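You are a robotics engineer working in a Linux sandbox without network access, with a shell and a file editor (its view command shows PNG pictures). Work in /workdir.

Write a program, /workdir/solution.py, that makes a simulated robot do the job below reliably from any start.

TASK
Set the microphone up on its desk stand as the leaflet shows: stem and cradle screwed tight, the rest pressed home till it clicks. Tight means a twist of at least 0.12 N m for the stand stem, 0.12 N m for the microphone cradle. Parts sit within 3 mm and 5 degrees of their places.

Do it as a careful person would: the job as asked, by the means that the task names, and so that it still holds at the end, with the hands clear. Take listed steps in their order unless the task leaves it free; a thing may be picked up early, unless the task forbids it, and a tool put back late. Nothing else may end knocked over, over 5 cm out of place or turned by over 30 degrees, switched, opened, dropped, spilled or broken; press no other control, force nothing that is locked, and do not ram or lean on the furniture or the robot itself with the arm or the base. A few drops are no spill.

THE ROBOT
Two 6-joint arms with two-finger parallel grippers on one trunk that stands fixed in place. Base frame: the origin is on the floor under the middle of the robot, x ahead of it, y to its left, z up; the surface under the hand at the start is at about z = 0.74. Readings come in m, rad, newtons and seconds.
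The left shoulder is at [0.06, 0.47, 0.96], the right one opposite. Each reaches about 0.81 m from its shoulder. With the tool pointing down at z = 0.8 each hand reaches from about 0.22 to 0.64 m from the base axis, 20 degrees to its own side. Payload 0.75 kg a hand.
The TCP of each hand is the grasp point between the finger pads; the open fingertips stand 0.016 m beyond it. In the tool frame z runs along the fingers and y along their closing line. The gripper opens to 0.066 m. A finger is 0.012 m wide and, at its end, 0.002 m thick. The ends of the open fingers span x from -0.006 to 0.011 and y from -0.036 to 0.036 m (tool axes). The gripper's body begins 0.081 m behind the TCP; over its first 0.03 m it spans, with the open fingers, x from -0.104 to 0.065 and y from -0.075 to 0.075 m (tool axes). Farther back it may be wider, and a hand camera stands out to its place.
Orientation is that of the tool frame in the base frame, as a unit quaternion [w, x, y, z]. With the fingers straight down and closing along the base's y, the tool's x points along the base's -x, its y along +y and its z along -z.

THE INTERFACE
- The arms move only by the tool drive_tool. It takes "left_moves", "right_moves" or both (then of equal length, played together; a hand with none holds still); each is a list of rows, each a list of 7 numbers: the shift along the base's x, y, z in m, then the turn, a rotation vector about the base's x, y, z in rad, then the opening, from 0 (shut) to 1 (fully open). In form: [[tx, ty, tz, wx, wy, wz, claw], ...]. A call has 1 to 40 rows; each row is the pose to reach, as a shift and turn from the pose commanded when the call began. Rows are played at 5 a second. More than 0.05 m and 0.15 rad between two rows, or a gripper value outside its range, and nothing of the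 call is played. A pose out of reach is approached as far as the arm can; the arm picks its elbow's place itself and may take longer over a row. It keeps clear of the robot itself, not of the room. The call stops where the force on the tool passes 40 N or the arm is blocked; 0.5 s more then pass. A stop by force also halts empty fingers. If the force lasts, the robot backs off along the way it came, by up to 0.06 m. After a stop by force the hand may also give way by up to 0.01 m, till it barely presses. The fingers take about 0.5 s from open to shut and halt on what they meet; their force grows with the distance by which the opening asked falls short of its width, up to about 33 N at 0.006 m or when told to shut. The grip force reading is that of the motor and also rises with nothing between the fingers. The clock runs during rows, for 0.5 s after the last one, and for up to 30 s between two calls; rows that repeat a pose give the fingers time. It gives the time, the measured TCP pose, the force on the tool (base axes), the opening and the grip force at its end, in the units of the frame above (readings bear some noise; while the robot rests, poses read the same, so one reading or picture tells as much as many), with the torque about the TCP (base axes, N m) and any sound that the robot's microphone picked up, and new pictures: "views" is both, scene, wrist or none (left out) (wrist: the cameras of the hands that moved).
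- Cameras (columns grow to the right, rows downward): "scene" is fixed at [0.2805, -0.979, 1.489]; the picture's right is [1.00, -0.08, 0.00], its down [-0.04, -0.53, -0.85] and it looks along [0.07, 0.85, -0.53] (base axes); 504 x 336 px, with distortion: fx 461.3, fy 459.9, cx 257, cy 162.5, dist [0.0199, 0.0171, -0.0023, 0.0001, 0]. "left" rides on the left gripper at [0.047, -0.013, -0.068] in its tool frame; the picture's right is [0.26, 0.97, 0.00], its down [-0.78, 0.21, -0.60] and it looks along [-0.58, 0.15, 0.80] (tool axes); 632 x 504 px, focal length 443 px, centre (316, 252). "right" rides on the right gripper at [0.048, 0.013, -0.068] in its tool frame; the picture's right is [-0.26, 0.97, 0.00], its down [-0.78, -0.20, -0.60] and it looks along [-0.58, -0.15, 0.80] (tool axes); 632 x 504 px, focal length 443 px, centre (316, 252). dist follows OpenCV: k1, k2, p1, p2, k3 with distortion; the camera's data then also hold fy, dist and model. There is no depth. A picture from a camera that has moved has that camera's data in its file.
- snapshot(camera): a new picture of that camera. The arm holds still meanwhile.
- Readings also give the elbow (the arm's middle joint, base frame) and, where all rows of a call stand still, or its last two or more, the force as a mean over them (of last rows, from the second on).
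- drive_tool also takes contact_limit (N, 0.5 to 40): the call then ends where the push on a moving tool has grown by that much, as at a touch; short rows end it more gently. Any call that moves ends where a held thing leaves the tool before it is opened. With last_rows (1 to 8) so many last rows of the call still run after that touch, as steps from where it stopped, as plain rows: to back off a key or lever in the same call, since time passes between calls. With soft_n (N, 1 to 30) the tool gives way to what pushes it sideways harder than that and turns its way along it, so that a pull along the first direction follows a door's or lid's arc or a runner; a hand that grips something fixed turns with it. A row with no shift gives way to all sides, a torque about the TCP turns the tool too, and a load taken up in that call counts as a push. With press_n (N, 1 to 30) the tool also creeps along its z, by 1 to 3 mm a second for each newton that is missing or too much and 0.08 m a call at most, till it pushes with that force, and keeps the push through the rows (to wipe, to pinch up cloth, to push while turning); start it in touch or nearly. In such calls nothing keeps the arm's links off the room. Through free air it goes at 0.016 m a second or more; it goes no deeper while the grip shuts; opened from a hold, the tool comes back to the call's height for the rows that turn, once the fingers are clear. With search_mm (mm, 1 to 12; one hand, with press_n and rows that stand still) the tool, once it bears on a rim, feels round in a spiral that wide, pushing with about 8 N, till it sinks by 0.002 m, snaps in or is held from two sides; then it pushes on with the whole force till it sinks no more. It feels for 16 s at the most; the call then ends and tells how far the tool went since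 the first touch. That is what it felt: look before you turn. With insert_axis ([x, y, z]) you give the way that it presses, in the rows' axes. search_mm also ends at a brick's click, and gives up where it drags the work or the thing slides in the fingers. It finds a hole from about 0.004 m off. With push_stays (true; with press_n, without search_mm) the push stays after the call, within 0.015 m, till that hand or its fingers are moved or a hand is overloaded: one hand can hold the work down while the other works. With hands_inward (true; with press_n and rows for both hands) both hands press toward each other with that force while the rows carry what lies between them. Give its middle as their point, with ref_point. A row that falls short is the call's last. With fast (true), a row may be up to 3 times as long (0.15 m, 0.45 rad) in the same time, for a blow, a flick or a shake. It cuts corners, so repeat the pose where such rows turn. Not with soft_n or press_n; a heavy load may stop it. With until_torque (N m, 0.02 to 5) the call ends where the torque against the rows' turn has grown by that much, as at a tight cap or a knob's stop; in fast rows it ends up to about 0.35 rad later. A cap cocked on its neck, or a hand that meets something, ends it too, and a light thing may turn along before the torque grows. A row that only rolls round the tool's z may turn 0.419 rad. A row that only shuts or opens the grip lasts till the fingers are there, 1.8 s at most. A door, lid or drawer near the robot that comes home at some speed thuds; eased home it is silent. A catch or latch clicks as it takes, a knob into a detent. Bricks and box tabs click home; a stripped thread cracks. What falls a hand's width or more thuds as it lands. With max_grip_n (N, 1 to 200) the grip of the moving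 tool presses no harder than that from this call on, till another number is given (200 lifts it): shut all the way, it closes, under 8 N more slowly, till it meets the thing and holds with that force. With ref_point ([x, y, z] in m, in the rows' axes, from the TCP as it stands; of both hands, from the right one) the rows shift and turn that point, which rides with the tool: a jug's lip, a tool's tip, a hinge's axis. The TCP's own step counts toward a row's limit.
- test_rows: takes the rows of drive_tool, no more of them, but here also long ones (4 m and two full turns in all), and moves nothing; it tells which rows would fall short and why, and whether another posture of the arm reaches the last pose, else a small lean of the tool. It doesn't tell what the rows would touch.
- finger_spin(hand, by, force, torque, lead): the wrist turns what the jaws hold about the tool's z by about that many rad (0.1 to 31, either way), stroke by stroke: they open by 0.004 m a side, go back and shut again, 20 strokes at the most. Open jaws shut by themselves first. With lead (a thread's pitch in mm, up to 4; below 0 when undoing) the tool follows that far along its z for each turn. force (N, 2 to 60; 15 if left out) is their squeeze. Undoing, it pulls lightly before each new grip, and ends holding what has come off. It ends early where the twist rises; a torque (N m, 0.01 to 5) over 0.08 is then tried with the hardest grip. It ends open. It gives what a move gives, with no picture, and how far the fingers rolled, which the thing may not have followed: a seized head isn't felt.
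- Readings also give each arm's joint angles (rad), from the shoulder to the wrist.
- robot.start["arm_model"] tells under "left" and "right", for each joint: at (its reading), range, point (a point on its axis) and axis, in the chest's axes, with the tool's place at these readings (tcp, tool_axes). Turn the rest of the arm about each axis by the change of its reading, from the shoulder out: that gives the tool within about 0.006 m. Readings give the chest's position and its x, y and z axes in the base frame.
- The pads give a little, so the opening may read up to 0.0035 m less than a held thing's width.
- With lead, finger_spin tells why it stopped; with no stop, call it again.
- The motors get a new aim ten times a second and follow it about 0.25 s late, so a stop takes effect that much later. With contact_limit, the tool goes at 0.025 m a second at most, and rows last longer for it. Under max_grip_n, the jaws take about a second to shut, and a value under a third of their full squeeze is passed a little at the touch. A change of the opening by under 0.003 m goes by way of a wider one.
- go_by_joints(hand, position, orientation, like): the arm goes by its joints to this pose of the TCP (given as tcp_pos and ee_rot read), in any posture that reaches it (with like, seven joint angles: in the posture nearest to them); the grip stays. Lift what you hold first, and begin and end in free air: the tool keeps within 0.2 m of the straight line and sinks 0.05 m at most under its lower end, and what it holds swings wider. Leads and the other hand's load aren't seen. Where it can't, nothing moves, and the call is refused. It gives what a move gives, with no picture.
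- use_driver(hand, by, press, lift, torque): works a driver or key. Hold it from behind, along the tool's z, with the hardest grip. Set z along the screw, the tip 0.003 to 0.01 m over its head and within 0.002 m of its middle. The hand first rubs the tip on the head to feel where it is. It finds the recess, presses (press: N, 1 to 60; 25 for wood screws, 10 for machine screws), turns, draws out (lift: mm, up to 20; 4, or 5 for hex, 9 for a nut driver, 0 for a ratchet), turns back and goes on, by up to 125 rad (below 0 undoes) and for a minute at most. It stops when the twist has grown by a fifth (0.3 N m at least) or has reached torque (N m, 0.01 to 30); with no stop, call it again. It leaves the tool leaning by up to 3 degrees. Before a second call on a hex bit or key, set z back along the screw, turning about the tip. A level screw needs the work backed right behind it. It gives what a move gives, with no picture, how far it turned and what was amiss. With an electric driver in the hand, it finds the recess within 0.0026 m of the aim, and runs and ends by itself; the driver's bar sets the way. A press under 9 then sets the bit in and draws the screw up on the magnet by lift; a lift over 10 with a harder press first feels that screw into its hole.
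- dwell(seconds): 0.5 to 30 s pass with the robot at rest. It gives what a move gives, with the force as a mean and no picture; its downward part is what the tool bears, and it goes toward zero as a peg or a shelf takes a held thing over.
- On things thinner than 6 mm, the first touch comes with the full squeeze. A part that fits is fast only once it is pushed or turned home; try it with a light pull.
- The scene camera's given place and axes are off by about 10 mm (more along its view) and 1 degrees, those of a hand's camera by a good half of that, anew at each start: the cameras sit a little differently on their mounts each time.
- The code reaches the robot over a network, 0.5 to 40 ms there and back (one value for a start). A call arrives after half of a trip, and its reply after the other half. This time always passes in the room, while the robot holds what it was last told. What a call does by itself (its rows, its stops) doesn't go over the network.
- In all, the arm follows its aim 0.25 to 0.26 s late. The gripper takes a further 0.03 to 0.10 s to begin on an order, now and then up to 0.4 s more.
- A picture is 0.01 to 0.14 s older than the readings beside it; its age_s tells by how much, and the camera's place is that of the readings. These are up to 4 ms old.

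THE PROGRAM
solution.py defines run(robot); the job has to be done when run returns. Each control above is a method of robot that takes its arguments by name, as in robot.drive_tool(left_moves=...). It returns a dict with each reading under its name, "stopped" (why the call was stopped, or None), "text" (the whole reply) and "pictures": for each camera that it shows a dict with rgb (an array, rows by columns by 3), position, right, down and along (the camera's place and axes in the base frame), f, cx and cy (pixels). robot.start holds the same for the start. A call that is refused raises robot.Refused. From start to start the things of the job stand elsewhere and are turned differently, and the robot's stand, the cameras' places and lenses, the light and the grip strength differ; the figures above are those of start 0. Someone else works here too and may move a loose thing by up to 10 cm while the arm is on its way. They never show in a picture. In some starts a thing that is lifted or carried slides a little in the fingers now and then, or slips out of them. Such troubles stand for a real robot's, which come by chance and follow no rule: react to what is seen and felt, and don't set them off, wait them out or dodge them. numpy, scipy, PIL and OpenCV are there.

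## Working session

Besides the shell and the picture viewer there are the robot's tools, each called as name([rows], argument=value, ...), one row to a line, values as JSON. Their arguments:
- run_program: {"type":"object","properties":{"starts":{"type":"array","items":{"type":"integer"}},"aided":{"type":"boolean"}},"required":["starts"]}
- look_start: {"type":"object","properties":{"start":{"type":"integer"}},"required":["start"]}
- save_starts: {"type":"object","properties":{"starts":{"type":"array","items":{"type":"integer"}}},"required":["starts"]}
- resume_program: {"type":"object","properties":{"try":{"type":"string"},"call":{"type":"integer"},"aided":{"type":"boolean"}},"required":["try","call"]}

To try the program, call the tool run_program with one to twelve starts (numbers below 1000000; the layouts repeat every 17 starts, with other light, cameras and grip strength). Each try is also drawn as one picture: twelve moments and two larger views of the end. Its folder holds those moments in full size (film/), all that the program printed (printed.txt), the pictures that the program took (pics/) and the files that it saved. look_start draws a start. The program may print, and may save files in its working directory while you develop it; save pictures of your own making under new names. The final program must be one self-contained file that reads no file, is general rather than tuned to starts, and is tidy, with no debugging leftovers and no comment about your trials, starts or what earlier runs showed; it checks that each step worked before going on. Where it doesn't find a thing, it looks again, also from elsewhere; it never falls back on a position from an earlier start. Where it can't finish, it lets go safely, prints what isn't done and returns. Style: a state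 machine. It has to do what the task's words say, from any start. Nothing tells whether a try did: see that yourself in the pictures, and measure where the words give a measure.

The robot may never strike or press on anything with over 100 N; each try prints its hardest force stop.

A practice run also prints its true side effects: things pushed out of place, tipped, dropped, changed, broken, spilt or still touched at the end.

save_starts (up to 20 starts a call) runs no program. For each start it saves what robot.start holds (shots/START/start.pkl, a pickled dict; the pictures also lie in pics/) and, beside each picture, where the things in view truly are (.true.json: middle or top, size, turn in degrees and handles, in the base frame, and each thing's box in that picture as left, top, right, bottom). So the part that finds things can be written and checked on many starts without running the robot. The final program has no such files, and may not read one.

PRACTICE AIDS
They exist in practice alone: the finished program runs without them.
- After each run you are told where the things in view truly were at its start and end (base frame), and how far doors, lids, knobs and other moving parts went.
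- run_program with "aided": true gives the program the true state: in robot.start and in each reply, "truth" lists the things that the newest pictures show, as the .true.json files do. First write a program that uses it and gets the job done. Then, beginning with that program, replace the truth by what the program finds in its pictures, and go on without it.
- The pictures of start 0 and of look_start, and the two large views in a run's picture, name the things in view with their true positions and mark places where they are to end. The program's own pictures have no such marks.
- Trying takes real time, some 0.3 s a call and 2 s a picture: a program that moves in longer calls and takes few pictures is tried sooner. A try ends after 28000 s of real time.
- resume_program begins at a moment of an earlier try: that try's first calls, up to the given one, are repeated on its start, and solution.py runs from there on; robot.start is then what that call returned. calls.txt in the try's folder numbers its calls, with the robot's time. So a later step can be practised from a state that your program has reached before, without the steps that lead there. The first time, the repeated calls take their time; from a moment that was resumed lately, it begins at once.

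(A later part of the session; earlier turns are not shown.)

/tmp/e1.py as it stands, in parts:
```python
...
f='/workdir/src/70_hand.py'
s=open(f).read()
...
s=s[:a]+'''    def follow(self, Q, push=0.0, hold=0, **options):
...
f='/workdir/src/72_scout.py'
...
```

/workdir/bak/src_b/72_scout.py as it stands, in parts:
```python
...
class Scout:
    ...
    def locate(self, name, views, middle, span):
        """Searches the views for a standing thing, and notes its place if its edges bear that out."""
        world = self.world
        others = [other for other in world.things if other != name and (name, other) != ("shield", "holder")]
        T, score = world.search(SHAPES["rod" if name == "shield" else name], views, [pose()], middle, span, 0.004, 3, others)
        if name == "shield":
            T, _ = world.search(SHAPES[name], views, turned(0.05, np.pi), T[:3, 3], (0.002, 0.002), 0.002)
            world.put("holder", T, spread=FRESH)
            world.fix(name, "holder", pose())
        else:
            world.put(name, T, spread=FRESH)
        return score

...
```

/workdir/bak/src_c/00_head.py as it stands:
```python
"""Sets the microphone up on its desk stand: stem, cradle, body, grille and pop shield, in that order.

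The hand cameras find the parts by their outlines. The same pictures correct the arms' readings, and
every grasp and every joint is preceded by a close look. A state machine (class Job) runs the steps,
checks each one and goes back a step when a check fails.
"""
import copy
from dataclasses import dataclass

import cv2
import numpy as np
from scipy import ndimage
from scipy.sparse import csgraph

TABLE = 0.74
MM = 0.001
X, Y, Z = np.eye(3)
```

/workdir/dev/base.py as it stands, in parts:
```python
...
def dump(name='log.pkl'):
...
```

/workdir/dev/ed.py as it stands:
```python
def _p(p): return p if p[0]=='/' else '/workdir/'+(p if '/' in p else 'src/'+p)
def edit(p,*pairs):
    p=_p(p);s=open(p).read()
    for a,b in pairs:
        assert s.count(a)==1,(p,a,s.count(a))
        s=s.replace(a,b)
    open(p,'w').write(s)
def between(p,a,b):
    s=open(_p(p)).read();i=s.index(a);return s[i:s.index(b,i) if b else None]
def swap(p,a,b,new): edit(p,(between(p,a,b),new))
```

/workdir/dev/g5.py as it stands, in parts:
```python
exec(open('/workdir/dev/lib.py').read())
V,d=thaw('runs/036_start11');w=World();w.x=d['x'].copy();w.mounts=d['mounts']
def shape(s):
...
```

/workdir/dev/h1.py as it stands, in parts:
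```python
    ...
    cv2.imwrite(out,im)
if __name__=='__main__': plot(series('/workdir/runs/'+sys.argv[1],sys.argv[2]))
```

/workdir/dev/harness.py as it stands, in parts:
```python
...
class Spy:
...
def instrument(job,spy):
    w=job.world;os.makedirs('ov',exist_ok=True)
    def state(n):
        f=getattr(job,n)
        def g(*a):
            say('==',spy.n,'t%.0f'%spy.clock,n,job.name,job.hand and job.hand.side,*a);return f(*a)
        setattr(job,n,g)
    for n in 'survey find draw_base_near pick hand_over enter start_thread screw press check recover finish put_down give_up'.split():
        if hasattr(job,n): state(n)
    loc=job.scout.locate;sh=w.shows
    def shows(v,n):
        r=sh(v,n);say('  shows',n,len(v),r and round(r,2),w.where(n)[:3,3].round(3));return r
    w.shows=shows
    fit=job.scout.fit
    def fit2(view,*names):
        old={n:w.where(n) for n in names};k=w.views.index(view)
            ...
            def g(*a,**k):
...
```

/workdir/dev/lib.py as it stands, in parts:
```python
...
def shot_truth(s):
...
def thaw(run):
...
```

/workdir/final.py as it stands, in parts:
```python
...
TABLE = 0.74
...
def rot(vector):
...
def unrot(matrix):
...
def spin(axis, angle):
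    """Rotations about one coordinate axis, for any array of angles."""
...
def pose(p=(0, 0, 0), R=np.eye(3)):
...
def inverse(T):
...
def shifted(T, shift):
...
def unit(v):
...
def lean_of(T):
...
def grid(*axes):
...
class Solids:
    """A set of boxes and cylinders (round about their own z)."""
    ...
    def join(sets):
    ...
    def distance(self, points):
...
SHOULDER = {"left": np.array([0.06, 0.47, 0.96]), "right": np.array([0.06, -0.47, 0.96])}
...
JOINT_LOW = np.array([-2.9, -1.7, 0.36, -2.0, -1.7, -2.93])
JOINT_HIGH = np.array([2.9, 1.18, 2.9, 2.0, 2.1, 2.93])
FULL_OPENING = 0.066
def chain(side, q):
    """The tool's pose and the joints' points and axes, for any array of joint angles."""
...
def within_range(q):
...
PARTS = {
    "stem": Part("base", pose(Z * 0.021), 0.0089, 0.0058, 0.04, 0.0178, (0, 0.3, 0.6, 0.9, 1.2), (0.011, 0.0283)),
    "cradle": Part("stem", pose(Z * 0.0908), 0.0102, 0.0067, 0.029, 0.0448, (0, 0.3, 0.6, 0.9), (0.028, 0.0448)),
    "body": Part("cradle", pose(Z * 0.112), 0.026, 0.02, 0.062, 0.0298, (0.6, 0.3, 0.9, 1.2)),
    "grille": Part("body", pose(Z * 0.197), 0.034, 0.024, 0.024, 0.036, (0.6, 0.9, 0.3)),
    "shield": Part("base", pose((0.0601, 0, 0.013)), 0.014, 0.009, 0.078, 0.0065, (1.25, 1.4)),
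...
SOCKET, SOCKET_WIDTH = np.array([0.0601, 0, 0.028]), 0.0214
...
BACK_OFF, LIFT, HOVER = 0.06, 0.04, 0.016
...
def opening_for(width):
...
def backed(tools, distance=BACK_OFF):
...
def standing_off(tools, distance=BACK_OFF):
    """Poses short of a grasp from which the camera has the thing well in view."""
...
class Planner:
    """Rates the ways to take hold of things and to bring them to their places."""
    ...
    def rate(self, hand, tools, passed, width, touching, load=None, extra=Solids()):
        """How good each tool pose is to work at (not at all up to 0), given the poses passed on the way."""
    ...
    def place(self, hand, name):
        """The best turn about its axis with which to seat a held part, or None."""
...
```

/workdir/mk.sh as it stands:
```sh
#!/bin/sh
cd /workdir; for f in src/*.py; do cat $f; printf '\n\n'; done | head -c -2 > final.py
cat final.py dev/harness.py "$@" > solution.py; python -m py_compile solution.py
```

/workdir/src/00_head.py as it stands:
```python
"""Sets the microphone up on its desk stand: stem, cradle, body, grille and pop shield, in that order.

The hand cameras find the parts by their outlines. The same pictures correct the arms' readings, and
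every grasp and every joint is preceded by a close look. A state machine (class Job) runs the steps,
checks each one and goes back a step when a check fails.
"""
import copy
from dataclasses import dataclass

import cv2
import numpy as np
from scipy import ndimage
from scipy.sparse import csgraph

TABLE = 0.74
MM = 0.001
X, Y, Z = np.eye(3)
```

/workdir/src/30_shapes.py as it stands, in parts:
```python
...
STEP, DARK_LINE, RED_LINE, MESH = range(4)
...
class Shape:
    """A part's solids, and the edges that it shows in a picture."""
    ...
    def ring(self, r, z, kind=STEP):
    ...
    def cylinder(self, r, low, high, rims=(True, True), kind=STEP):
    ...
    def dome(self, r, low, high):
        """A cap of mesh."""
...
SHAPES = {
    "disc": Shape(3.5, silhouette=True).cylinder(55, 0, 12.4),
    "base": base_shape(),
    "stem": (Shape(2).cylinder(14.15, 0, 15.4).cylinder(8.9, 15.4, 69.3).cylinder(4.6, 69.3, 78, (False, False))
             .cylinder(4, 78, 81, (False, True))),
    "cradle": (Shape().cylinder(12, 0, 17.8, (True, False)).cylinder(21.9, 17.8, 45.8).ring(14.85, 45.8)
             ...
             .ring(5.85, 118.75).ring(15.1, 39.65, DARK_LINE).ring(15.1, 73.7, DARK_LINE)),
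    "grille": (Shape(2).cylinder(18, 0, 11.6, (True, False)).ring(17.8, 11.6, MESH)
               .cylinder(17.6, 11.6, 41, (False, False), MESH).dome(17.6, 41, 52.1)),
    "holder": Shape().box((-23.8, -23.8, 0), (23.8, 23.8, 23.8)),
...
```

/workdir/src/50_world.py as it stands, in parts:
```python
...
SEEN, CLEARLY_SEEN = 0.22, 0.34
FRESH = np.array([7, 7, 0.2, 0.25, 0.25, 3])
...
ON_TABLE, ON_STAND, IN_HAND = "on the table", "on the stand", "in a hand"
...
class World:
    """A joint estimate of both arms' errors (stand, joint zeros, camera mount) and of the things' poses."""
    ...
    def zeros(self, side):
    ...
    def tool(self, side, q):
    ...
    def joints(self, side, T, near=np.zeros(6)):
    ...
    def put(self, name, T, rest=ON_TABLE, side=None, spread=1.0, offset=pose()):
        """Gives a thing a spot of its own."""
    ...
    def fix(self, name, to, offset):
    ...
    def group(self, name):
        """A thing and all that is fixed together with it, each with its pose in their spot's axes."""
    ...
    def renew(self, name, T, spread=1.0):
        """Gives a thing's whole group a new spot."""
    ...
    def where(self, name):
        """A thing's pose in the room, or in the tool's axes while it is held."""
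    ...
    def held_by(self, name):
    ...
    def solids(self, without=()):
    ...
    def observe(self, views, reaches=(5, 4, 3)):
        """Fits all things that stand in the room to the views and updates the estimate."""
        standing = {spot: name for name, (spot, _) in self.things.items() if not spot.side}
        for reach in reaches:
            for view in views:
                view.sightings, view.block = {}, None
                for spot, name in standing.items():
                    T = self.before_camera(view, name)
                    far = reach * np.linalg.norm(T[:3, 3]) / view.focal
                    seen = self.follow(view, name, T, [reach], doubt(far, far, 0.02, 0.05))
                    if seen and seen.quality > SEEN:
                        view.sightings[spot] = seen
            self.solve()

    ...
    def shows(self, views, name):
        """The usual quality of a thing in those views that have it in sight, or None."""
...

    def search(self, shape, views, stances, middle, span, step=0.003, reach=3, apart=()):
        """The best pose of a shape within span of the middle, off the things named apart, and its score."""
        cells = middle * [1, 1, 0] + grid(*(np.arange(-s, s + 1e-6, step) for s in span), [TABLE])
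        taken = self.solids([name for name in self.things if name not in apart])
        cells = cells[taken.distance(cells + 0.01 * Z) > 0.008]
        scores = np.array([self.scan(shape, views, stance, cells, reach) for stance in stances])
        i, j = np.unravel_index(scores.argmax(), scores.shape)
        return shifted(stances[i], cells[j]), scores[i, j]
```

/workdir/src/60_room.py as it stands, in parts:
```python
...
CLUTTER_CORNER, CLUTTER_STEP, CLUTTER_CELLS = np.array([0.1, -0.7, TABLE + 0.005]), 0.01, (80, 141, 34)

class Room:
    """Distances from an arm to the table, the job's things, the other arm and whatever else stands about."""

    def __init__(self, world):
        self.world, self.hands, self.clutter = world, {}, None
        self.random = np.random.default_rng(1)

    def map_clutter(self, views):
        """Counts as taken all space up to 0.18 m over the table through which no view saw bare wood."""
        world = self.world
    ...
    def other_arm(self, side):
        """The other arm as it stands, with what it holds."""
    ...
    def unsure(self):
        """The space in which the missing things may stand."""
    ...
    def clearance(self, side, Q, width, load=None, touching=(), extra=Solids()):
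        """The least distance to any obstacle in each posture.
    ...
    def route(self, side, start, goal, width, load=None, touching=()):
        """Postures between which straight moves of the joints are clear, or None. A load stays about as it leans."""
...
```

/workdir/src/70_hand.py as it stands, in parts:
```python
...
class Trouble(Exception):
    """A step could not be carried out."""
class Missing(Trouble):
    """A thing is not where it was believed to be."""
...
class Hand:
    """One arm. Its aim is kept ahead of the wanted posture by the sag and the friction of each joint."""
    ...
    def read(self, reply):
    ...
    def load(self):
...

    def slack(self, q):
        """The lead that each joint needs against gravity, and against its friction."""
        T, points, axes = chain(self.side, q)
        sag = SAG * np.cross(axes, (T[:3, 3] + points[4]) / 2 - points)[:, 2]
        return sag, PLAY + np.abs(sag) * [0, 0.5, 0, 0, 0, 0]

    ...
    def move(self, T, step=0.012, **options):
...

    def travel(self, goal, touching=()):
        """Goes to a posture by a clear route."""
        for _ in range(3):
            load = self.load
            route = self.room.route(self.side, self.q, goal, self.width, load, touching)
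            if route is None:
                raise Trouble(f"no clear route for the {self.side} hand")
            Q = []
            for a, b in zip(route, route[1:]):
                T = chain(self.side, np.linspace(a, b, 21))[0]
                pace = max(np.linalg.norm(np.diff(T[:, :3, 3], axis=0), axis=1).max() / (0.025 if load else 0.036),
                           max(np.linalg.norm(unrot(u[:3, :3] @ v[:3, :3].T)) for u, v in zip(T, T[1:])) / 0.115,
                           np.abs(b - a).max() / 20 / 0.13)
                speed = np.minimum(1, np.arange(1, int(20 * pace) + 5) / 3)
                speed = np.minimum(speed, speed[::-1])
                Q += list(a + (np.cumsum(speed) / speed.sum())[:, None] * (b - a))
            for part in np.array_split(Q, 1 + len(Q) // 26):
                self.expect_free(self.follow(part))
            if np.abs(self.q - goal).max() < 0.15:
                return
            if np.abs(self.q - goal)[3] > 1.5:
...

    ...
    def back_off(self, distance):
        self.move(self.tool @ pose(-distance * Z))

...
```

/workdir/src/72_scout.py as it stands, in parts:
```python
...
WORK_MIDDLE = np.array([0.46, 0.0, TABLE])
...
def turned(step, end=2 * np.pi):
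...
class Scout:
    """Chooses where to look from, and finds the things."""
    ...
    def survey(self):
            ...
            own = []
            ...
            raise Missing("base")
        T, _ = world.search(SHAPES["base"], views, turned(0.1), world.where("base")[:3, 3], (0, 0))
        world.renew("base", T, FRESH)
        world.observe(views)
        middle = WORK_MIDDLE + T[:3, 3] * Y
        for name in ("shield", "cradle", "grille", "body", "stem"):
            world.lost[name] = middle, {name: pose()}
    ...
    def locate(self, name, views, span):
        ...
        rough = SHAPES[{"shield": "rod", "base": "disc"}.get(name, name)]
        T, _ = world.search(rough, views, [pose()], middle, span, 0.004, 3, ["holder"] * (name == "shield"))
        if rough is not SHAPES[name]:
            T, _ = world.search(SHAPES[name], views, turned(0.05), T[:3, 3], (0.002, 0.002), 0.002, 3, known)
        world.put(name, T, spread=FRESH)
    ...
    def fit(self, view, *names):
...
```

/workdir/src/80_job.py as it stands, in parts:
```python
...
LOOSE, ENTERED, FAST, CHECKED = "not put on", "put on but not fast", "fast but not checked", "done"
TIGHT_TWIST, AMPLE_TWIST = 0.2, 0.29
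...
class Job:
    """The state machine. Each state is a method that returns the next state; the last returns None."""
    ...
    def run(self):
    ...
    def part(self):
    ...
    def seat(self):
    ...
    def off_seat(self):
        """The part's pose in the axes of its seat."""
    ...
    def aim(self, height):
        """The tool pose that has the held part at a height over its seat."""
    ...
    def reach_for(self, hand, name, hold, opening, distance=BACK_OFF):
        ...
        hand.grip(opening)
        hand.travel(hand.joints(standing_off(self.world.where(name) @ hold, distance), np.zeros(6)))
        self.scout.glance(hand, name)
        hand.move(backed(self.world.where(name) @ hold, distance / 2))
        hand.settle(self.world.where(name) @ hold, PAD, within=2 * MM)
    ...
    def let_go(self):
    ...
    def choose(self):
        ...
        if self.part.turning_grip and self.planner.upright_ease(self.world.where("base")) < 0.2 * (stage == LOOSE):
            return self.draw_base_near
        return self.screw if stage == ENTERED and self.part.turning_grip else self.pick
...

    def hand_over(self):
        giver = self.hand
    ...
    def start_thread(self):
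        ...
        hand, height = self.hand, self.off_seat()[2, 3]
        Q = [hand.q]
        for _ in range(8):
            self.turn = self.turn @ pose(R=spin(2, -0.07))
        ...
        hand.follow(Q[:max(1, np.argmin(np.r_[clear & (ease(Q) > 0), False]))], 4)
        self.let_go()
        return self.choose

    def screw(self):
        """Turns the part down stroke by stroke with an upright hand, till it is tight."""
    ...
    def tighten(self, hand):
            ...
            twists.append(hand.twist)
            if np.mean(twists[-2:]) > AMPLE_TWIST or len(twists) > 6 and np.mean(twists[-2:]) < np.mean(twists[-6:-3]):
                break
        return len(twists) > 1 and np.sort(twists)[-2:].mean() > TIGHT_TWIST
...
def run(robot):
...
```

```bash
cd /workdir && export OMP_NUM_THREADS=1 OPENBLAS_NUM_THREADS=1; python - <<'E'
exec(open('/workdir/dev/ed.py').read())
edit('30_shapes.py',('''(Shape(2).cylinder(18, 0, 11.6, (True, False)).ring(17.8, 11.6, MESH)
               .cylinder(17.6, 11.6, 41, (False, False), MESH).dome(17.6, 41, 52.1)),''',
'''(Shape(2).cylinder(18.5, 0, 12.2, (True, False)).ring(18.5, 12.2, MESH)
               .cylinder(18, 12.2, 41.9, (False, False), MESH).dome(18, 41.9, 53.4)),'''))
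swap('50_world.py','    def search(','        scores = np.array','''    def search(self, shape, views, stances, middle, span, step, reach=3):
        """The best pose of a shape on the free table within span of the middle, and its score."""
        cells = middle * [1, 1, 0] + grid(*(np.arange(-s, s + 1e-6, step) for s in span), [TABLE])
        taken = self.solids().distance(cells + 0.01 * Z)
        cells = cells[taken >= min(0.008, taken.max())]
''')
edit('72_scout.py',
('''        T, _ = world.search(SHAPES["base"], views, turned(0.1), world.where("base")[:3, 3], (0, 0))
        world.renew("base", T, FRESH)
        world.observe(views)
        middle = WORK_MIDDLE + T[:3, 3] * Y
''','''        place = world.where("base")[:3, 3]
        del world.things["base"]
        world.put("base", world.search(SHAPES["base"], views, turned(0.1), place, (0, 0), 1)[0], spread=FRESH)
        world.observe(views)
        middle = WORK_MIDDLE + place * Y
'''),
('span, 0.004, 3, ["holder"] * (name == "shield"))','span, 0.004)'),
('(0.002, 0.002), 0.002, 3, known)','(0.002, 0.002), 0.002)'),
('''        for view in views:
            self.fit(view, "base", name)
''','''        self.fit(views[0], "base", name)
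        world.observe(views, (4, 3))
        if (world.shows(views, name) or 0) < SEEN:
            raise Missing(name)
'''))
edit('70_hand.py',
('''    def slack(self, q):''','''    def eased(self, T):
        """A tool pose, leant outward as far as is needed to bring it within easy reach."""
        axis = unit(np.cross(T[:3, 3] - SHOULDER[self.side], Z))
        poses = [pose(T[:3, 3], rot(lean * axis) @ T[:3, :3]) for lean in np.arange(0, 0.6, 0.03)]
        return poses[np.argmax(self.joints(np.array(poses))[:, 2] > 0.55)]

    def slack(self, q):'''),
('self.move(self.tool @ pose(-distance * Z))','self.move(self.eased(self.tool @ pose(-distance * Z)))'),
('''        """Goes to a posture by a clear route."""
''','''        """Goes to a posture by a clear route."""
        if not within_range(goal):
            raise Trouble(f"the {self.side} hand does not reach there")
'''))
edit('80_job.py',
('hand.travel(hand.joints(standing_off(self.world.where(name) @ hold, distance), np.zeros(6)))','hand.travel(hand.joints(hand.eased(standing_off(self.world.where(name) @ hold, distance)), np.zeros(6)))'),
('hand.move(backed(self.world.where(name) @ hold, distance / 2))','hand.move(hand.eased(backed(self.world.where(name) @ hold, distance / 2)))'))
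E
cat > dev/mock.py <<'E'
exec(open('/workdir/dev/lib.py').read())
exec(open('/workdir/src/80_job.py').read())
def mock(run,call):
    V,d=thaw(run);w=World();w.x=d['x'].copy();w.mounts=d['mounts'];w.views=V[:1];room=Room(w);room.clutter=d['clutter']
    st={}
    for n,k,r in d['log'][:call]: st.update(r)
    class R: start=st
    hands={s:Hand(R,s,w,room) for s in('right','left')}
    return w,room,hands,Scout(w,room,hands),Planner(w,room,hands),d
E
cat > dev/r2.py <<'E'
exec(open('/workdir/dev/mock.py').read())
w,room,hands,scout,plan,d=mock('runs/036_start11',561)
w.put('base',d['things']['base']);w.put('holder',d['things']['holder'])
for n in('stem','cradle','body','grille'): w.fix(n,'base',PARTS[n].seat)
h=hands['right'];w.put('shield',inverse(h.tool)@shifted(d['things']['holder'],.04*Z),IN_HAND,'right')
print(h.q,h.tool[:3,3],room.clearance('right',h.q[None],h.width,h.load))
turn=plan.place(h,'shield');T=w.where('base')@PARTS['shield'].seat@pose(.03*Z)@turn@inverse(w.where('shield'));g=h.joints(T);print(g,T[:3,3],room.clearance('right',g[None],h.width,h.load))
Q=np.linspace(h.q,g,20);print(room.clearance('right',Q,h.width,h.load));print(lean_of(w.tool('right',Q)@h.load[1]))
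for i in range(5):
    t=time.time();r=room.route('right',h.q,g,h.width,h.load);print(None if r is None else w.tool('right',r)[:,:3,3],time.time()-t)
E
python dev/r2.py
```

```text
[ 1.124   0.876   1.3469  1.2926 -0.6744 -0.9125] [0.446  0.0717 0.8607] [0.0242]
[ 0.3413  0.9093  1.2667  1.217   1.5679 -2.1909] [ 0.4476 -0.1322  0.8627] [0.0149]
[ 0.0242  0.012   0.001  -0.0087 -0.0087 -0.0073 -0.0103 -0.025  -0.0338 -0.0418 -0.0341 -0.0244 -0.0256 -0.0171 -0.0129 -0.0142 -0.0104 -0.012   0.0033  0.0149]
[0.0025 0.0717 0.1376 0.1965 0.2479 0.2916 0.327  0.3538 0.3718 0.3809 0.3809 0.3717 0.3537 0.3268 0.2914 0.2478 0.1965 0.1377 0.0721 0.    ]
[[ 0.446   0.0717  0.8607]
 [ 0.477   0.0214  1.0396]
 [ 0.5254 -0.1456  0.9584]
 [ 0.4476 -0.1322  0.8627]] 2.60522723197937
None 7.81679105758667
None 7.282241582870483
None 7.488710880279541
None 7.530847072601318
```

```bash
cd /workdir && export OMP_NUM_THREADS=1 OPENBLAS_NUM_THREADS=1; cat > dev/fake.py <<'E'
# kinematic dry run of the state machine: fake.py layouts [seed] ; seed>0 moves things
exec(open('/workdir/dev/lib.py').read())
exec(open('/workdir/src/80_job.py').read())
V0,D0=thaw('/workdir/runs/036_start11')
class FR:
    class Refused(Exception): pass
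    start=pickle.load(open('/workdir/shots/0/start.pkl','rb'))
def dry(layout,seed=0,hook=None,verbose=False):
    job=Job(FR());w=job.world;room=job.room;P=shot_truth(layout);rng=np.random.default_rng(seed*100+layout);notes=[];stat=dict(rows=0,minfree=1,where='')
    for n in('base','holder','stem','cradle','body','grille'): w.put(n,P[n])
    w.fix('shield','holder',pose())
    if seed:
        for n in rng.choice(['base','holder','stem','cradle','body','grille'],2,replace=False):
            for _ in range(100):
                a=rng.uniform(0,7);T=shifted(w.where(n),rng.uniform(.04,.1)*np.array([np.cos(a),np.sin(a),0]))
                if w.solids(w.group(n)).distance(T[None,:3,3]+.01*Z)[0]>(.09 if n=='base' else .05) and .26<T[0,3]<(.52 if n=='base' else .64): w.renew(n,T);notes.append('moved %s %s'%(n,T[:2,3].round(2)));break
    c=CLUTTER_CORNER+CLUTTER_STEP*grid(*map(np.arange,CLUTTER_CELLS));taken=((c[:,0]>.72)&(c[:,2]<TABLE+.18)).reshape(CLUTTER_CELLS)
    room.clutter=(ndimage.distance_transform_edt(~taken)-ndimage.distance_transform_edt(taken))*CLUTTER_STEP
    turned_={'a':0}
    def patch(h):
        def follow(Q,push=0,hold=0,**k):
            Q=np.array(Q);assert np.isfinite(Q).all()
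            if not within_range(Q).all(): notes.append('RANGE %s %s %s'%(stat['state'],job.name,Q[~within_range(Q)][0].round(2)))
            t=[job.name,'base','table']+([job.part.partner,'holder'] if job.name else [])
            free=room.clearance(h.side,Q[within_range(Q)],h.width,h.load,t,room.other_arm(h.side) if stat['state']!='hand_over' else Solids())
            if len(free) and free.min()<stat['minfree']: stat['minfree']=free.min();stat['where']='%s %s'%(stat['state'],job.name)
            h.q=Q[-1];stat['rows']+=len(Q)+hold+2.5
            if h.load and stat['state']=='press' and job.off_seat()[2,3]<.001:
                h.clicked=True;h.q=h.joints(job.aim(0))
            return dict(stopped=None)
        def grip(x):
            h.claw=min(1,x/FULL_OPENING);stat['rows']+=5
            h.width=x or (SOCKET_WIDTH if stat['state']=='draw_base_near' else job.part.turning_grip[1] if stat['state']=='screw' else job.part.width)-.001
            return dict(stopped=None)
        def roll(a,step,hold=0,**k):
            h.q=h.q+np.eye(6)[5]*a;stat['rows']+=abs(a)/step+hold+2.5;h.twist=.3
            if k:
                turned_['a']+=a
                if turned_['a']>24:
                    turned_['a']=0;h.q=h.q-np.eye(6)[5]*a/2;w.put(job.name,job.seat(),ON_STAND);return dict(stopped='torque')
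            return dict(stopped=None)
        h.follow,h.grip,h.roll,h.view,h.feel_in=follow,grip,roll,lambda:w.views[0],lambda:None
    for h in job.hands.values(): patch(h)
    job.scout.fit=lambda *a:None;w.observe=lambda *a:None;w.shows=lambda *a:1;job.scout.survey=lambda:None
    for n in 'survey find draw_base_near pick hand_over enter start_thread screw press check recover finish put_down give_up'.split():
        if hasattr(job,n):
            def g(n=n,f=getattr(job,n)):
                stat['state']=n
                if verbose: print(n,job.name,job.hand and job.hand.side)
                if n in('draw_base_near','hand_over','put_down','give_up'): notes.append(n+' '+str(job.name))
                if n=='recover': notes.append('TROUBLE %s: %s'%(job.name,job.trouble))
                if hook: hook(job,n,rng,notes)
                return f()
            setattr(job,n,g)
    import io,contextlib;t=time.time()
    with contextlib.redirect_stdout(sys.stdout if verbose else io.StringIO()): job.run()
    print(layout,seed,'OK' if set(job.stage.values())=={CHECKED} else 'FAIL','%.0fs cpu %.0fs'%(stat['rows']/5,time.time()-t),'free %.0f at %s'%(stat['minfree']*1e3,stat['where']),'; '.join(dict.fromkeys(notes)),flush=True)
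    return job
if __name__=='__main__':
    for seed in eval(sys.argv[2]) if len(sys.argv)>2 else [0]:
        for L in eval(sys.argv[1]): dry(L,seed,verbose=len(sys.argv)>3)
E
(python dev/fake.py 'range(0,9)' > o1.txt 2>&1 &  python dev/fake.py 'range(9,17)' > o2.txt 2>&1; wait); cut -c1-300 o1.txt o2.txt
```

```text
0 0 FAIL 2332s cpu 3s free 7 at screw stem TROUBLE stem: the stem does not come tight; give_up stem
1 0 FAIL 2329s cpu 2s free 2 at screw stem TROUBLE stem: the stem does not come tight; give_up stem
2 0 FAIL 2329s cpu 1s free 7 at screw stem TROUBLE stem: the stem does not come tight; give_up stem
3 0 FAIL 2338s cpu 1s free 7 at screw stem draw_base_near stem; TROUBLE stem: the stem does not come tight; give_up stem
4 0 FAIL 2325s cpu 1s free 7 at screw stem TROUBLE stem: the stem does not come tight; give_up stem
5 0 FAIL 2328s cpu 1s free 7 at screw stem TROUBLE stem: the stem does not come tight; give_up stem
6 0 FAIL 1750s cpu 18s free 7 at screw stem draw_base_near stem; TROUBLE stem: no clear route for the left hand; TROUBLE stem: the stem does not come tight; give_up stem
7 0 FAIL 2339s cpu 1s free 7 at screw stem draw_base_near stem; TROUBLE stem: the stem does not come tight; give_up stem
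8 0 FAIL 2329s cpu 1s free 3 at screw stem TROUBLE stem: the stem does not come tight; give_up stem
9 0 FAIL 2326s cpu 1s free 4 at screw stem TROUBLE stem: the stem does not come tight; give_up stem
10 0 FAIL 1934s cpu 17s free 7 at screw stem TROUBLE stem: no clear route for the left hand; TROUBLE stem: the stem does not come tight; give_up stem
11 0 FAIL 2325s cpu 1s free 7 at screw stem TROUBLE stem: the stem does not come tight; give_up stem
12 0 FAIL 2326s cpu 1s free 7 at screw stem TROUBLE stem: the stem does not come tight; give_up stem
13 0 FAIL 2335s cpu 1s free 7 at screw stem TROUBLE stem: the stem does not come tight; give_up stem
14 0 FAIL 2328s cpu 2s free 6 at screw stem TROUBLE stem: the stem does not come tight; give_up stem
15 0 FAIL 2354s cpu 2s free 7 at screw stem draw_base_near stem; TROUBLE stem: the stem does not come tight; give_up stem
16 0 FAIL 2412s cpu 4s free -11 at start_thread stem draw_base_near stem; TROUBLE stem: the stem does not come tight; give_up stem
```

```bash
cd /workdir && export OMP_NUM_THREADS=1 OPENBLAS_NUM_THREADS=1; python - <<'E'
exec(open('/workdir/dev/ed.py').read())
edit('80_job.py',('''            if np.mean(twists[-2:]) > AMPLE_TWIST or len(twists) > 6 and np.mean(twists[-2:]) < np.mean(twists[-6:-3]):
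''','''            if sum(twists[-2:]) > 2 * AMPLE_TWIST or len(twists) > 6 and np.mean(twists[-2:]) < np.mean(twists[-6:-3]):
'''))
E
(python dev/fake.py 'range(0,9)' > o1.txt 2>&1 &  python dev/fake.py 'range(9,17)' > o2.txt 2>&1; wait); cut -c1-300 o1.txt o2.txt
```

```text
0 0 OK 548s cpu 79s free 6 at press body TROUBLE grille: no clear route for the left hand; hand_over shield; TROUBLE shield: no clear route for the left hand
1 0 OK 472s cpu 5s free 2 at screw stem hand_over shield
2 0 OK 478s cpu 5s free 6 at press body hand_over shield
3 0 OK 510s cpu 6s free 2 at screw stem draw_base_near stem; hand_over shield
4 0 OK 496s cpu 6s free 6 at press body hand_over shield
5 0 OK 478s cpu 3s free 6 at press body 
6 0 OK 549s cpu 23s free 6 at press body draw_base_near stem; TROUBLE stem: no clear route for the left hand; hand_over shield
7 0 OK 520s cpu 8s free 4 at start_thread cradle draw_base_near stem; hand_over shield
8 0 OK 501s cpu 5s free 3 at screw stem RANGE pick grille [ 0.7   0.96  1.17 -2.02 -0.33  1.8 ]; hand_over shield
9 0 OK 534s cpu 5s free 5 at screw stem hand_over shield
10 0 OK 508s cpu 37s free 6 at press body TROUBLE stem: no clear route for the left hand; TROUBLE shield: no clear route for the right hand
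11 0 OK 477s cpu 11s free 6 at press body 
12 0 OK 511s cpu 5s free 6 at press body hand_over shield
13 0 OK 539s cpu 36s free 6 at press body hand_over shield; TROUBLE shield: no clear route for the left hand
14 0 OK 504s cpu 11s free 5 at pick grille hand_over shield
15 0 OK 518s cpu 13s free 6 at press body draw_base_near stem; hand_over shield
16 0 OK 513s cpu 10s free -11 at start_thread stem draw_base_near stem; hand_over shield
```

```bash
cd /workdir && export OMP_NUM_THREADS=1 OPENBLAS_NUM_THREADS=1; cat > dev/r3.py <<'E'
__name__='x'
exec(open('/workdir/dev/fake.py').read())
cases=[];orig=Room.route
def route(s,side,start,goal,width,load=None,touching=()):
    r=orig(s,side,start,goal,width,load,touching)
    if r is None or len(r)>2:
        w=s.world;cases.append(dict(side=side,start=start,goal=goal,width=width,load=load,touching=touching,ok=r is not None,things={n:(w.where(n),w.held_by(n)) for n in w.things},hands={k:(h.q,h.width) for k,h in s.hands.items()},clutter=s.clutter))
    return r
Room.route=route
for L in eval(sys.argv[1]): dry(L)
pickle.dump(cases,open('dev/cases%s.pkl'%sys.argv[2],'wb'))
for c in cases:
    if not c['ok']: print(c['side'],c['start'].round(2),c['goal'].round(2),c['load'] and c['load'][0],chain(c['side'],c['start'])[0][:3,3].round(2),chain(c['side'],c['goal'])[0][:3,3].round(2))
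E
(python dev/r3.py '[0,1,2,3,4,5,6,7]' a > o1.txt 2>&1 &  python dev/r3.py 'range(8,17)' b > o2.txt 2>&1; wait); grep -v OK o1.txt o2.txt | cut -c1-300
```

```text
o1.txt:left [-0.79  0.05  1.85 -0.49  0.7  -1.  ] [-0.42  0.81  1.52 -1.36  0.7   2.01] None [0.34 0.1  1.  ] [0.53 0.12 0.79]
o1.txt:left [-0.69  0.33  2.43  0.07 -1.02 -0.03] [-0.49  0.6   1.48 -1.27  1.74  2.14] shield [0.41 0.17 0.91] [0.34 0.1  0.99]
o1.txt:left [-0.69  0.22  2.43  0.08 -0.91 -0.04] [-0.49  0.6   1.48 -1.27  1.74  2.14] shield [0.41 0.17 0.94] [0.34 0.1  0.99]
o1.txt:left [-0.69  0.11  2.42  0.09 -0.79 -0.05] [-0.49  0.6   1.48 -1.27  1.74  2.14] shield [0.41 0.17 0.97] [0.34 0.1  0.99]
o1.txt:left [-0.69  0.02  2.39  0.1  -0.67 -0.07] [-0.49  0.6   1.48 -1.27  1.74  2.14] shield [0.41 0.17 1.  ] [0.34 0.1  0.99]
o1.txt:left [-0.69 -0.07  2.36  0.12 -0.55 -0.09] [-0.49  0.6   1.48 -1.27  1.74  2.14] shield [0.41 0.17 1.03] [0.34 0.1  0.99]
o1.txt:left [-0.36  0.58  1.66 -0.77  0.57  1.32] [-1.06  0.86  1.11  0.26  0.73 -0.52] stem [0.53 0.21 0.83] [ 0.4  -0.06  0.82]
o1.txt:left [-0.36  0.52  1.64 -0.7   0.62  1.23] [-1.13  0.7   1.29  0.41  0.72 -0.78] stem [0.53 0.21 0.86] [ 0.36 -0.05  0.86]
o1.txt:left [-0.36  0.47  1.62 -0.64  0.68  1.15] [-1.08  0.8   1.23  0.35  0.65 -0.66] stem [0.53 0.21 0.89] [ 0.39 -0.06  0.82]
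o2.txt:left [-1.03  0.65  1.63  1.69  0.18 -1.83] [ 0.   -0.54  1.91  0.    1.68  0.  ] None [ 0.41 -0.03  0.84] [0.27 0.47 1.11]
o2.txt:left [-1.03  0.65  1.63  1.69  0.18 -1.83] [ 0.   -0.54  1.91  0.    1.68  0.  ] None [ 0.41 -0.03  0.84] [0.27 0.47 1.11]
o2.txt:right [ 0.   -0.54  1.91  0.    1.68  0.  ] [ 1.08  0.77  1.77  0.31 -0.67 -0.19] None [ 0.27 -0.47  1.11] [0.38 0.05 0.82]
o2.txt:right [ 0.   -0.47  1.54  0.    1.97  0.  ] [ 1.08  0.77  1.77  0.31 -0.67 -0.19] None [ 0.26 -0.47  1.2 ] [0.38 0.05 0.82]
o2.txt:left [-0.59  0.45  2.16  0.08 -0.87 -0.04] [-0.31  0.42  1.82 -1.46  1.43  2.22] shield [0.5  0.17 0.91] [0.4  0.16 0.99]
o2.txt:left [-0.59  0.36  2.16  0.08 -0.78 -0.05] [-0.31  0.42  1.82 -1.46  1.43  2.22] shield [0.5  0.17 0.94] [0.4  0.16 0.99]
o2.txt:left [-0.59  0.28  2.15  0.09 -0.69 -0.06] [-0.31  0.42  1.82 -1.46  1.43  2.22] shield [0.5  0.17 0.97] [0.4  0.16 0.99]
```

```bash
cd /workdir && export OMP_NUM_THREADS=1 OPENBLAS_NUM_THREADS=1; python - <<'E'
exec(open('/workdir/dev/ed.py').read())
swap('60_room.py','    def route(',None,'''    def detours(self, side, ends, count):
        """Random postures about the way between two, most of them higher and nearer to the shoulder."""
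        world, random = self.world, self.random
        along = np.clip(random.uniform(-0.3, 1.3, (count, 1)), 0, 1)
        Q = ends[0] + along * (ends[1] - ends[0])
        first, last = world.tool(side, ends)
        turn = unrot(last[:3, :3] @ first[:3, :3].T)
        T = pose(first[:3, 3] + along * (last - first)[:3, 3], np.array([rot(a * turn) for a in along]) @ first[:3, :3])
        T[::2] = world.tool(side, Q[::2])
        reach = random.uniform(0.02, 0.3, (count, 1))
        shift = reach * unit(random.normal(size=(count, 3)) * 0.7 + Z * 0.8
                             + 0.4 * unit(SHOULDER[side] - T[:, :3, 3]) - 0.4 * T[:, :3, 2])
        yaw, pitch = random.normal(size=(2, count)) * reach[:, 0] * 2
        Q = world.joints(side, pose(T[:, :3, 3] + shift, spin(2, yaw) @ T[:, :3, :3] @ spin(1, pitch / 2)), Q)
        return Q[within_range(Q)]

    def route(self, side, start, goal, width, load=None):
        """Postures between which straight moves of the joints are clear, or None. A load is tipped little."""
        world = self.world
        ends = np.array([np.clip(start, JOINT_LOW + 1e-3, JOINT_HIGH - 1e-3), goal])
        tools = world.tool(side, ends)
        extra = self.other_arm(side) + self.unsure()
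        at_ends = self.clearance(side, ends, width, load, (), extra)

        def passable(Q):
            T = world.tool(side, Q)
            gone = np.linalg.norm(T[:, None, :3, 3] - tools[:, :3, 3], axis=2)
            needed = np.minimum(margin, (at_ends - 0.002 + 8 * margin * gone).min(1))
            good = self.clearance(side, Q, width, load, (), extra) >= needed
            return good & (lean_of(T @ load[1]) < lean_of(tools @ load[1]).max() + tip) if load else good

        for margin, tip in ((0.018, 0.35), (0.018, 0.8), (0.01, 1.6)):
            Q = self.detours(side, ends, 600)
            if path := connect(ends, Q[passable(Q)][:200], passable):
                return shorten(shorten(path, passable)[::-1], passable)[::-1]
        return None
''')
edit('60_room.py',('''class Room:
''','''def travel_length(change):
    return np.linalg.norm(change * [0.6, 0.6, 0.45, 0.2, 0.2, 0.1], axis=-1)


def passable_part(a, b, passable):
    """The postures on the straight way from a to b up to the first that is not passable, and whether b is reached."""
    Q = np.linspace(a, b, 2 + int(travel_length(b - a) / 0.012))[1:]
    good = passable(Q)
    return Q[:np.argmin(np.r_[good, False])], good.all()


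def connect(ends, targets, passable):
    """Grows a tree of ways from each end toward the targets. Returns the first way on which they meet, or None."""
    trees = [[end]] * 0, [[end]] * 0
    for tree, end in zip(trees, ends):
        tree.append([end])

    def grow(tree, target):
        way = tree[np.argmin(travel_length(np.array([way[-1] for way in tree]) - target))]
        Q, reached = passable_part(way[-1], target, passable)
        Q = Q if reached else Q[:len(Q) * 3 // 4]
        tree += [way + [q] for q in Q[::-8]]
        return way + list(Q[-1:]), reached

    for i, target in enumerate([ends[0], *targets]):
        one, _ = grow(trees[i % 2], target)
        other, met = grow(trees[1 - i % 2], one[-1])
        if met:
            return (one + other[-2::-1])[::-1 if i % 2 else 1]
    return None


def shorten(path, passable):
    """Cuts the corners of a way."""
    points = [q for a, b in zip(path, path[1:]) for q in np.linspace(a, b, 2 + int(travel_length(b - a) / 0.05))[1:]]
    short = [path[0]]
    while points:
        far = next((i for i in range(len(points) - 1, 0, -1) if passable_part(short[-1], points[i], passable)[1]), 0)
        short.append(points[far])
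        points = points[far + 1:]
    return short


class Room:
'''),('''    trees = [[end]] * 0, [[end]] * 0
    for tree, end in zip(trees, ends):
        tree.append([end])
''','''    trees = [[[end]] for end in ends]
'''))
edit('00_head.py',('from scipy.sparse import csgraph\n',''))
edit('70_hand.py',('def travel(self, goal, touching=()):','def travel(self, goal):'),('self.width, load, touching)','self.width, load)'))
E
cat > dev/r4.py <<'E'
exec(open('/workdir/dev/mock.py').read())
w,room,hands,scout,plan,d=mock('runs/036_start11',1);w.x*=0
for c in pickle.load(open('dev/casesa.pkl','rb'))+pickle.load(open('dev/casesb.pkl','rb')):
    w.things={};room.clutter=c['clutter']
    for n,(T,s) in c['things'].items(): w.put(n,T,IN_HAND if s else ON_STAND,s)
    for k,h in hands.items(): h.q,h.width=c['hands'][k]
    t=time.time();r=room.route(c['side'],c['start'],c['goal'],c['width'],c['load']);t=time.time()-t
    if r is None: print('NONE',c['ok'],'%.1f'%t,c['start'].round(2),c['goal'].round(2),room.clearance(c['side'],np.array([c['start'],c['goal']]),c['width'],c['load']));continue
    r=np.array(r);assert abs(r[-1]-c['goal']).max()<1e-9
    if not c['ok'] or t>1.5: print(c['ok'],'%.1f'%t,len(r),travel_length(np.diff(r,axis=0)).sum().round(2),travel_length(r[0]-r[-1]).round(2),c['load'] and lean_of(np.vstack([w.tool(c['side'],np.linspace(a,b,20)) for a,b in zip(r,r[1:])])@c['load'][1]).max().round(2))
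E
python dev/r4.py
```

```text
False 0.4 4 0.85 0.64 None
False 1.0 4 1.07 0.8 0.35
False 0.8 3 1.1 0.81 0.33
False 0.6 3 0.99 0.81 0.32
False 0.4 3 0.95 0.81 0.35
False 0.5 3 1.22 0.82 0.32
False 0.7 4 1.14 0.59 0.2
False 0.4 4 0.89 0.59 0.27
False 0.5 4 1.03 0.58 0.11
False 0.7 3 1.39 1.07 None
False 0.5 3 1.29 1.07 None
False 0.4 3 1.21 1.12 None
False 0.4 3 1.19 1.12 None
False 1.0 3 0.91 0.64 0.31
False 0.8 3 1.01 0.63 0.33
False 0.9 3 1.07 0.62 0.33
```

```bash
cd /workdir && export OMP_NUM_THREADS=1 OPENBLAS_NUM_THREADS=1; sed -i "s|stat\['where'\]='%s %s'%(stat\['state'\],job.name)|stat['where']='%s %s %s'%(stat['state'],job.name,[f.name for f in traceback.extract_stack()[-4:-1]])|; s/^class FR:/import traceback\nclass FR:/" dev/fake.py; (python dev/fake.py 'range(0,9)' '[0,1,2]' > o1.txt 2>&1 &  python dev/fake.py 'range(9,17)' '[0,1,2]' > o2.txt 2>&1; wait); cat o1.txt o2.txt | sed 's/hand_over shield/HO/; s/draw_base_near/DRAG/g' | cut -c1-330
```

```text
0 0 OK 515s cpu 9s free 6 at press body ['g', 'press', 'lower'] HO
1 0 OK 472s cpu 6s free 2 at screw stem ['screw', 'reach_for', 'move'] HO
2 0 OK 479s cpu 6s free 6 at press body ['g', 'press', 'lower'] HO
3 0 OK 507s cpu 6s free 2 at screw stem ['screw', 'back_off', 'move'] DRAG stem; HO
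4 0 OK 494s cpu 7s free 6 at press body ['g', 'press', 'lower'] HO
5 0 OK 477s cpu 5s free 6 at press body ['g', 'press', 'lower'] 
6 0 OK 527s cpu 7s free 6 at press body ['g', 'press', 'lower'] DRAG stem; HO
7 0 OK 520s cpu 7s free 4 at start_thread cradle ['let_go', 'back_off', 'move'] DRAG stem; HO
8 0 OK 500s cpu 6s free 3 at screw stem ['screw', 'reach_for', 'move'] RANGE pick grille [ 0.7   0.96  1.17 -2.02 -0.33  1.8 ]; HO
0 1 OK 515s cpu 9s free 6 at press body ['g', 'press', 'lower'] moved grille [0.52 0.1 ]; moved cradle [ 0.38 -0.21]; HO
1 1 OK 476s cpu 6s free 6 at press body ['g', 'press', 'lower'] moved holder [0.63 0.04]; moved grille [0.48 0.25]; HO
2 1 OK 522s cpu 6s free 4 at pick stem ['reach_for', 'settle', 'move'] moved stem [0.6  0.09]; moved base [0.5  0.03]; DRAG stem; HO
3 1 OK 492s cpu 6s free 6 at press body ['g', 'press', 'lower'] moved holder [0.62 0.11]; moved stem [ 0.51 -0.28]; DRAG stem; HO
4 1 OK 494s cpu 7s free 6 at press body ['g', 'press', 'lower'] moved grille [0.4  0.03]; moved cradle [ 0.34 -0.19]; HO
5 1 OK 466s cpu 6s free 6 at press body ['g', 'press', 'lower'] moved holder [ 0.63 -0.  ]; moved cradle [ 0.53 -0.21]
6 1 OK 524s cpu 8s free 6 at press body ['g', 'press', 'lower'] moved grille [ 0.37 -0.13]; moved stem [0.58 0.23]; DRAG stem; HO
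7 1 OK 516s cpu 8s free 6 at press body ['g', 'press', 'lower'] moved base [ 0.48 -0.01]; moved cradle [0.5  0.17]; DRAG stem; HO
8 1 FAIL 395s cpu 4s free 3 at screw stem ['screw', 'reach_for', 'move'] moved grille [0.62 0.01]; TROUBLE grille: no hand can take up the grille; give_up grille
0 2 OK 501s cpu 7s free 4 at start_thread stem ['run', 'g', 'start_thread'] moved cradle [ 0.36 -0.14]; moved base [ 0.48 -0.04]; DRAG stem
1 2 OK 484s cpu 6s free 6 at press body ['g', 'press', 'lower'] moved grille [0.56 0.23]; moved holder [0.6  0.13]; HO
2 2 OK 519s cpu 7s free 6 at press body ['g', 'press', 'lower'] moved stem [0.56 0.22]; moved base [0.5  0.01]; DRAG stem; HO
3 2 OK 477s cpu 5s free 6 at press body ['g', 'press', 'lower'] moved holder [ 0.62 -0.07]; moved body [ 0.35 -0.19]; DRAG stem
4 2 OK 494s cpu 7s free 6 at press body ['g', 'press', 'lower'] moved cradle [ 0.29 -0.18]; moved grille [ 0.35 -0.01]; HO
5 2 OK 472s cpu 5s free 6 at press body ['g', 'press', 'lower'] moved stem [ 0.45 -0.  ]; moved grille [ 0.38 -0.23]
6 2 OK 525s cpu 7s free 6 at press body ['g', 'press', 'lower'] moved stem [0.58 0.25]; moved grille [ 0.37 -0.18]; DRAG stem; HO
7 2 OK 517s cpu 8s free 5 at pick cradle ['g', 'pick', 'move'] moved holder [0.46 0.16]; moved base [ 0.49 -0.01]; DRAG stem; HO
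8 2 FAIL 396s cpu 4s free 6 at press body ['g', 'press', 'lower'] moved body [0.43 0.2 ]; moved grille [0.63 0.03]; TROUBLE grille: no hand can take up the grille; give_up grille
9 0 OK 534s cpu 6s free 5 at screw stem ['screw', 'reach_for', 'move'] HO
10 0 OK 482s cpu 7s free 6 at press body ['g', 'press', 'lower'] 
11 0 OK 477s cpu 7s free 6 at press body ['g', 'press', 'lower'] 
12 0 OK 511s cpu 7s free 6 at press body ['g', 'press', 'lower'] HO
13 0 OK 523s cpu 9s free 6 at press body ['g', 'press', 'lower'] HO
14 0 OK 501s cpu 7s free 5 at pick grille ['g', 'pick', 'move'] HO
15 0 OK 522s cpu 7s free 6 at press body ['g', 'press', 'lower'] DRAG stem; HO
16 0 OK 507s cpu 7s free -11 at start_thread stem ['let_go', 'back_off', 'move'] DRAG stem; HO
9 1 OK 534s cpu 6s free 1 at start_thread stem ['let_go', 'back_off', 'move'] moved cradle [ 0.37 -0.21]; moved stem [ 0.34 -0.02]; HO
10 1 OK 459s cpu 5s free 6 at press body ['g', 'press', 'lower'] moved stem [ 0.6  -0.01]; moved grille [0.3  0.02]
11 1 OK 508s cpu 7s free -0 at start_thread stem ['let_go', 'back_off', 'move'] moved stem [ 0.26 -0.23]; moved base [ 0.35 -0.04]; HO
12 1 OK 489s cpu 6s free 6 at press body ['g', 'press', 'lower'] moved base [ 0.44 -0.04]; moved grille [0.36 0.19]; HO
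13 1 OK 496s cpu 6s free 6 at press body ['g', 'press', 'lower'] moved holder [0.54 0.23]; moved base [0.34 0.02]; HO
14 1 OK 505s cpu 7s free 5 at pick grille ['g', 'pick', 'move'] moved base [0.45 0.06]; moved body [ 0.63 -0.06]; HO
15 1 OK 522s cpu 7s free 6 at press body ['g', 'press', 'lower'] moved body [ 0.28 -0.22]; moved cradle [ 0.6 -0.2]; DRAG stem; HO
16 1 OK 516s cpu 7s free 6 at press body ['g', 'press', 'lower'] moved holder [0.57 0.12]; moved grille [0.46 0.25]; DRAG stem; HO
9 2 OK 484s cpu 6s free 6 at press body ['g', 'press', 'lower'] moved cradle [ 0.34 -0.2 ]; moved holder [0.57 0.06]; HO
10 2 OK 465s cpu 5s free 5 at start_thread stem ['run', 'g', 'start_thread'] moved holder [0.35 0.12]; moved body [ 0.31 -0.16]
11 2 OK 505s cpu 7s free 6 at press body ['g', 'press', 'lower'] moved stem [ 0.34 -0.12]; moved base [ 0.49 -0.04]; DRAG stem; HO
12 2 OK 526s cpu 7s free 3 at pick cradle ['reach_for', 'settle', 'move'] moved base [ 0.4  -0.03]; moved cradle [0.59 0.03]; HO
13 2 OK 507s cpu 6s free 6 at press body ['g', 'press', 'lower'] moved cradle [ 0.31 -0.09]; moved base [0.36 0.06]; HO
14 2 OK 521s cpu 7s free 4 at DRAG stem ['DRAG', 'settle', 'move'] moved grille [0.63 0.1 ]; moved base [0.52 0.04]; DRAG stem; HO
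15 2 OK 519s cpu 7s free 6 at press body ['g', 'press', 'lower'] moved grille [0.31 0.06]; moved body [ 0.28 -0.17]; DRAG stem; HO
16 2 OK 511s cpu 7s free -11 at start_thread stem ['let_go', 'back_off', 'move'] moved grille [0.44 0.23]; moved body [ 0.59 -0.16]; DRAG stem; HO
```

```bash
cd /workdir && export OMP_NUM_THREADS=1 OPENBLAS_NUM_THREADS=1; python - <<'E'
exec(open('/workdir/dev/ed.py').read())
swap('80_job.py','        Q = [hand.q]\n','        self.let_go()\n        return self.choose\n\n    def screw','''        turns = self.turn @ pose(R=spin(2, -0.07 * np.arange(9)))
        tools = self.seat() @ pose(height * Z) @ turns @ inverse(self.world.where(self.name))
        passed = backed(tools), backed(tools, BACK_OFF / 2)
        good = self.planner.rate(hand, tools, passed, opening_for(self.part.width), (self.name,)) > 0.15
        count = max(1, np.argmin(np.r_[good, False]))
        hand.follow(hand.joints(tools[:count]), 4)
        self.turn = turns[count - 1]
''')
E
python dev/fake.py '[16,7]' '[0,2]' | cut -c1-200; ./mk.sh
```

```text
16 0 OK 507s cpu 7s free 5 at start_thread stem ['let_go', 'back_off', 'move'] draw_base_near stem; hand_over shield
7 0 OK 520s cpu 7s free 4 at start_thread cradle ['let_go', 'back_off', 'move'] draw_base_near stem; hand_over shield
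16 2 OK 511s cpu 7s free 5 at start_thread stem ['let_go', 'back_off', 'move'] moved grille [0.44 0.23]; moved body [ 0.59 -0.16]; draw_base_near stem; hand_over shield
7 2 OK 516s cpu 8s free 5 at pick cradle ['g', 'pick', 'move'] moved holder [0.46 0.16]; moved base [ 0.49 -0.01]; draw_base_near stem; hand_over shield
```

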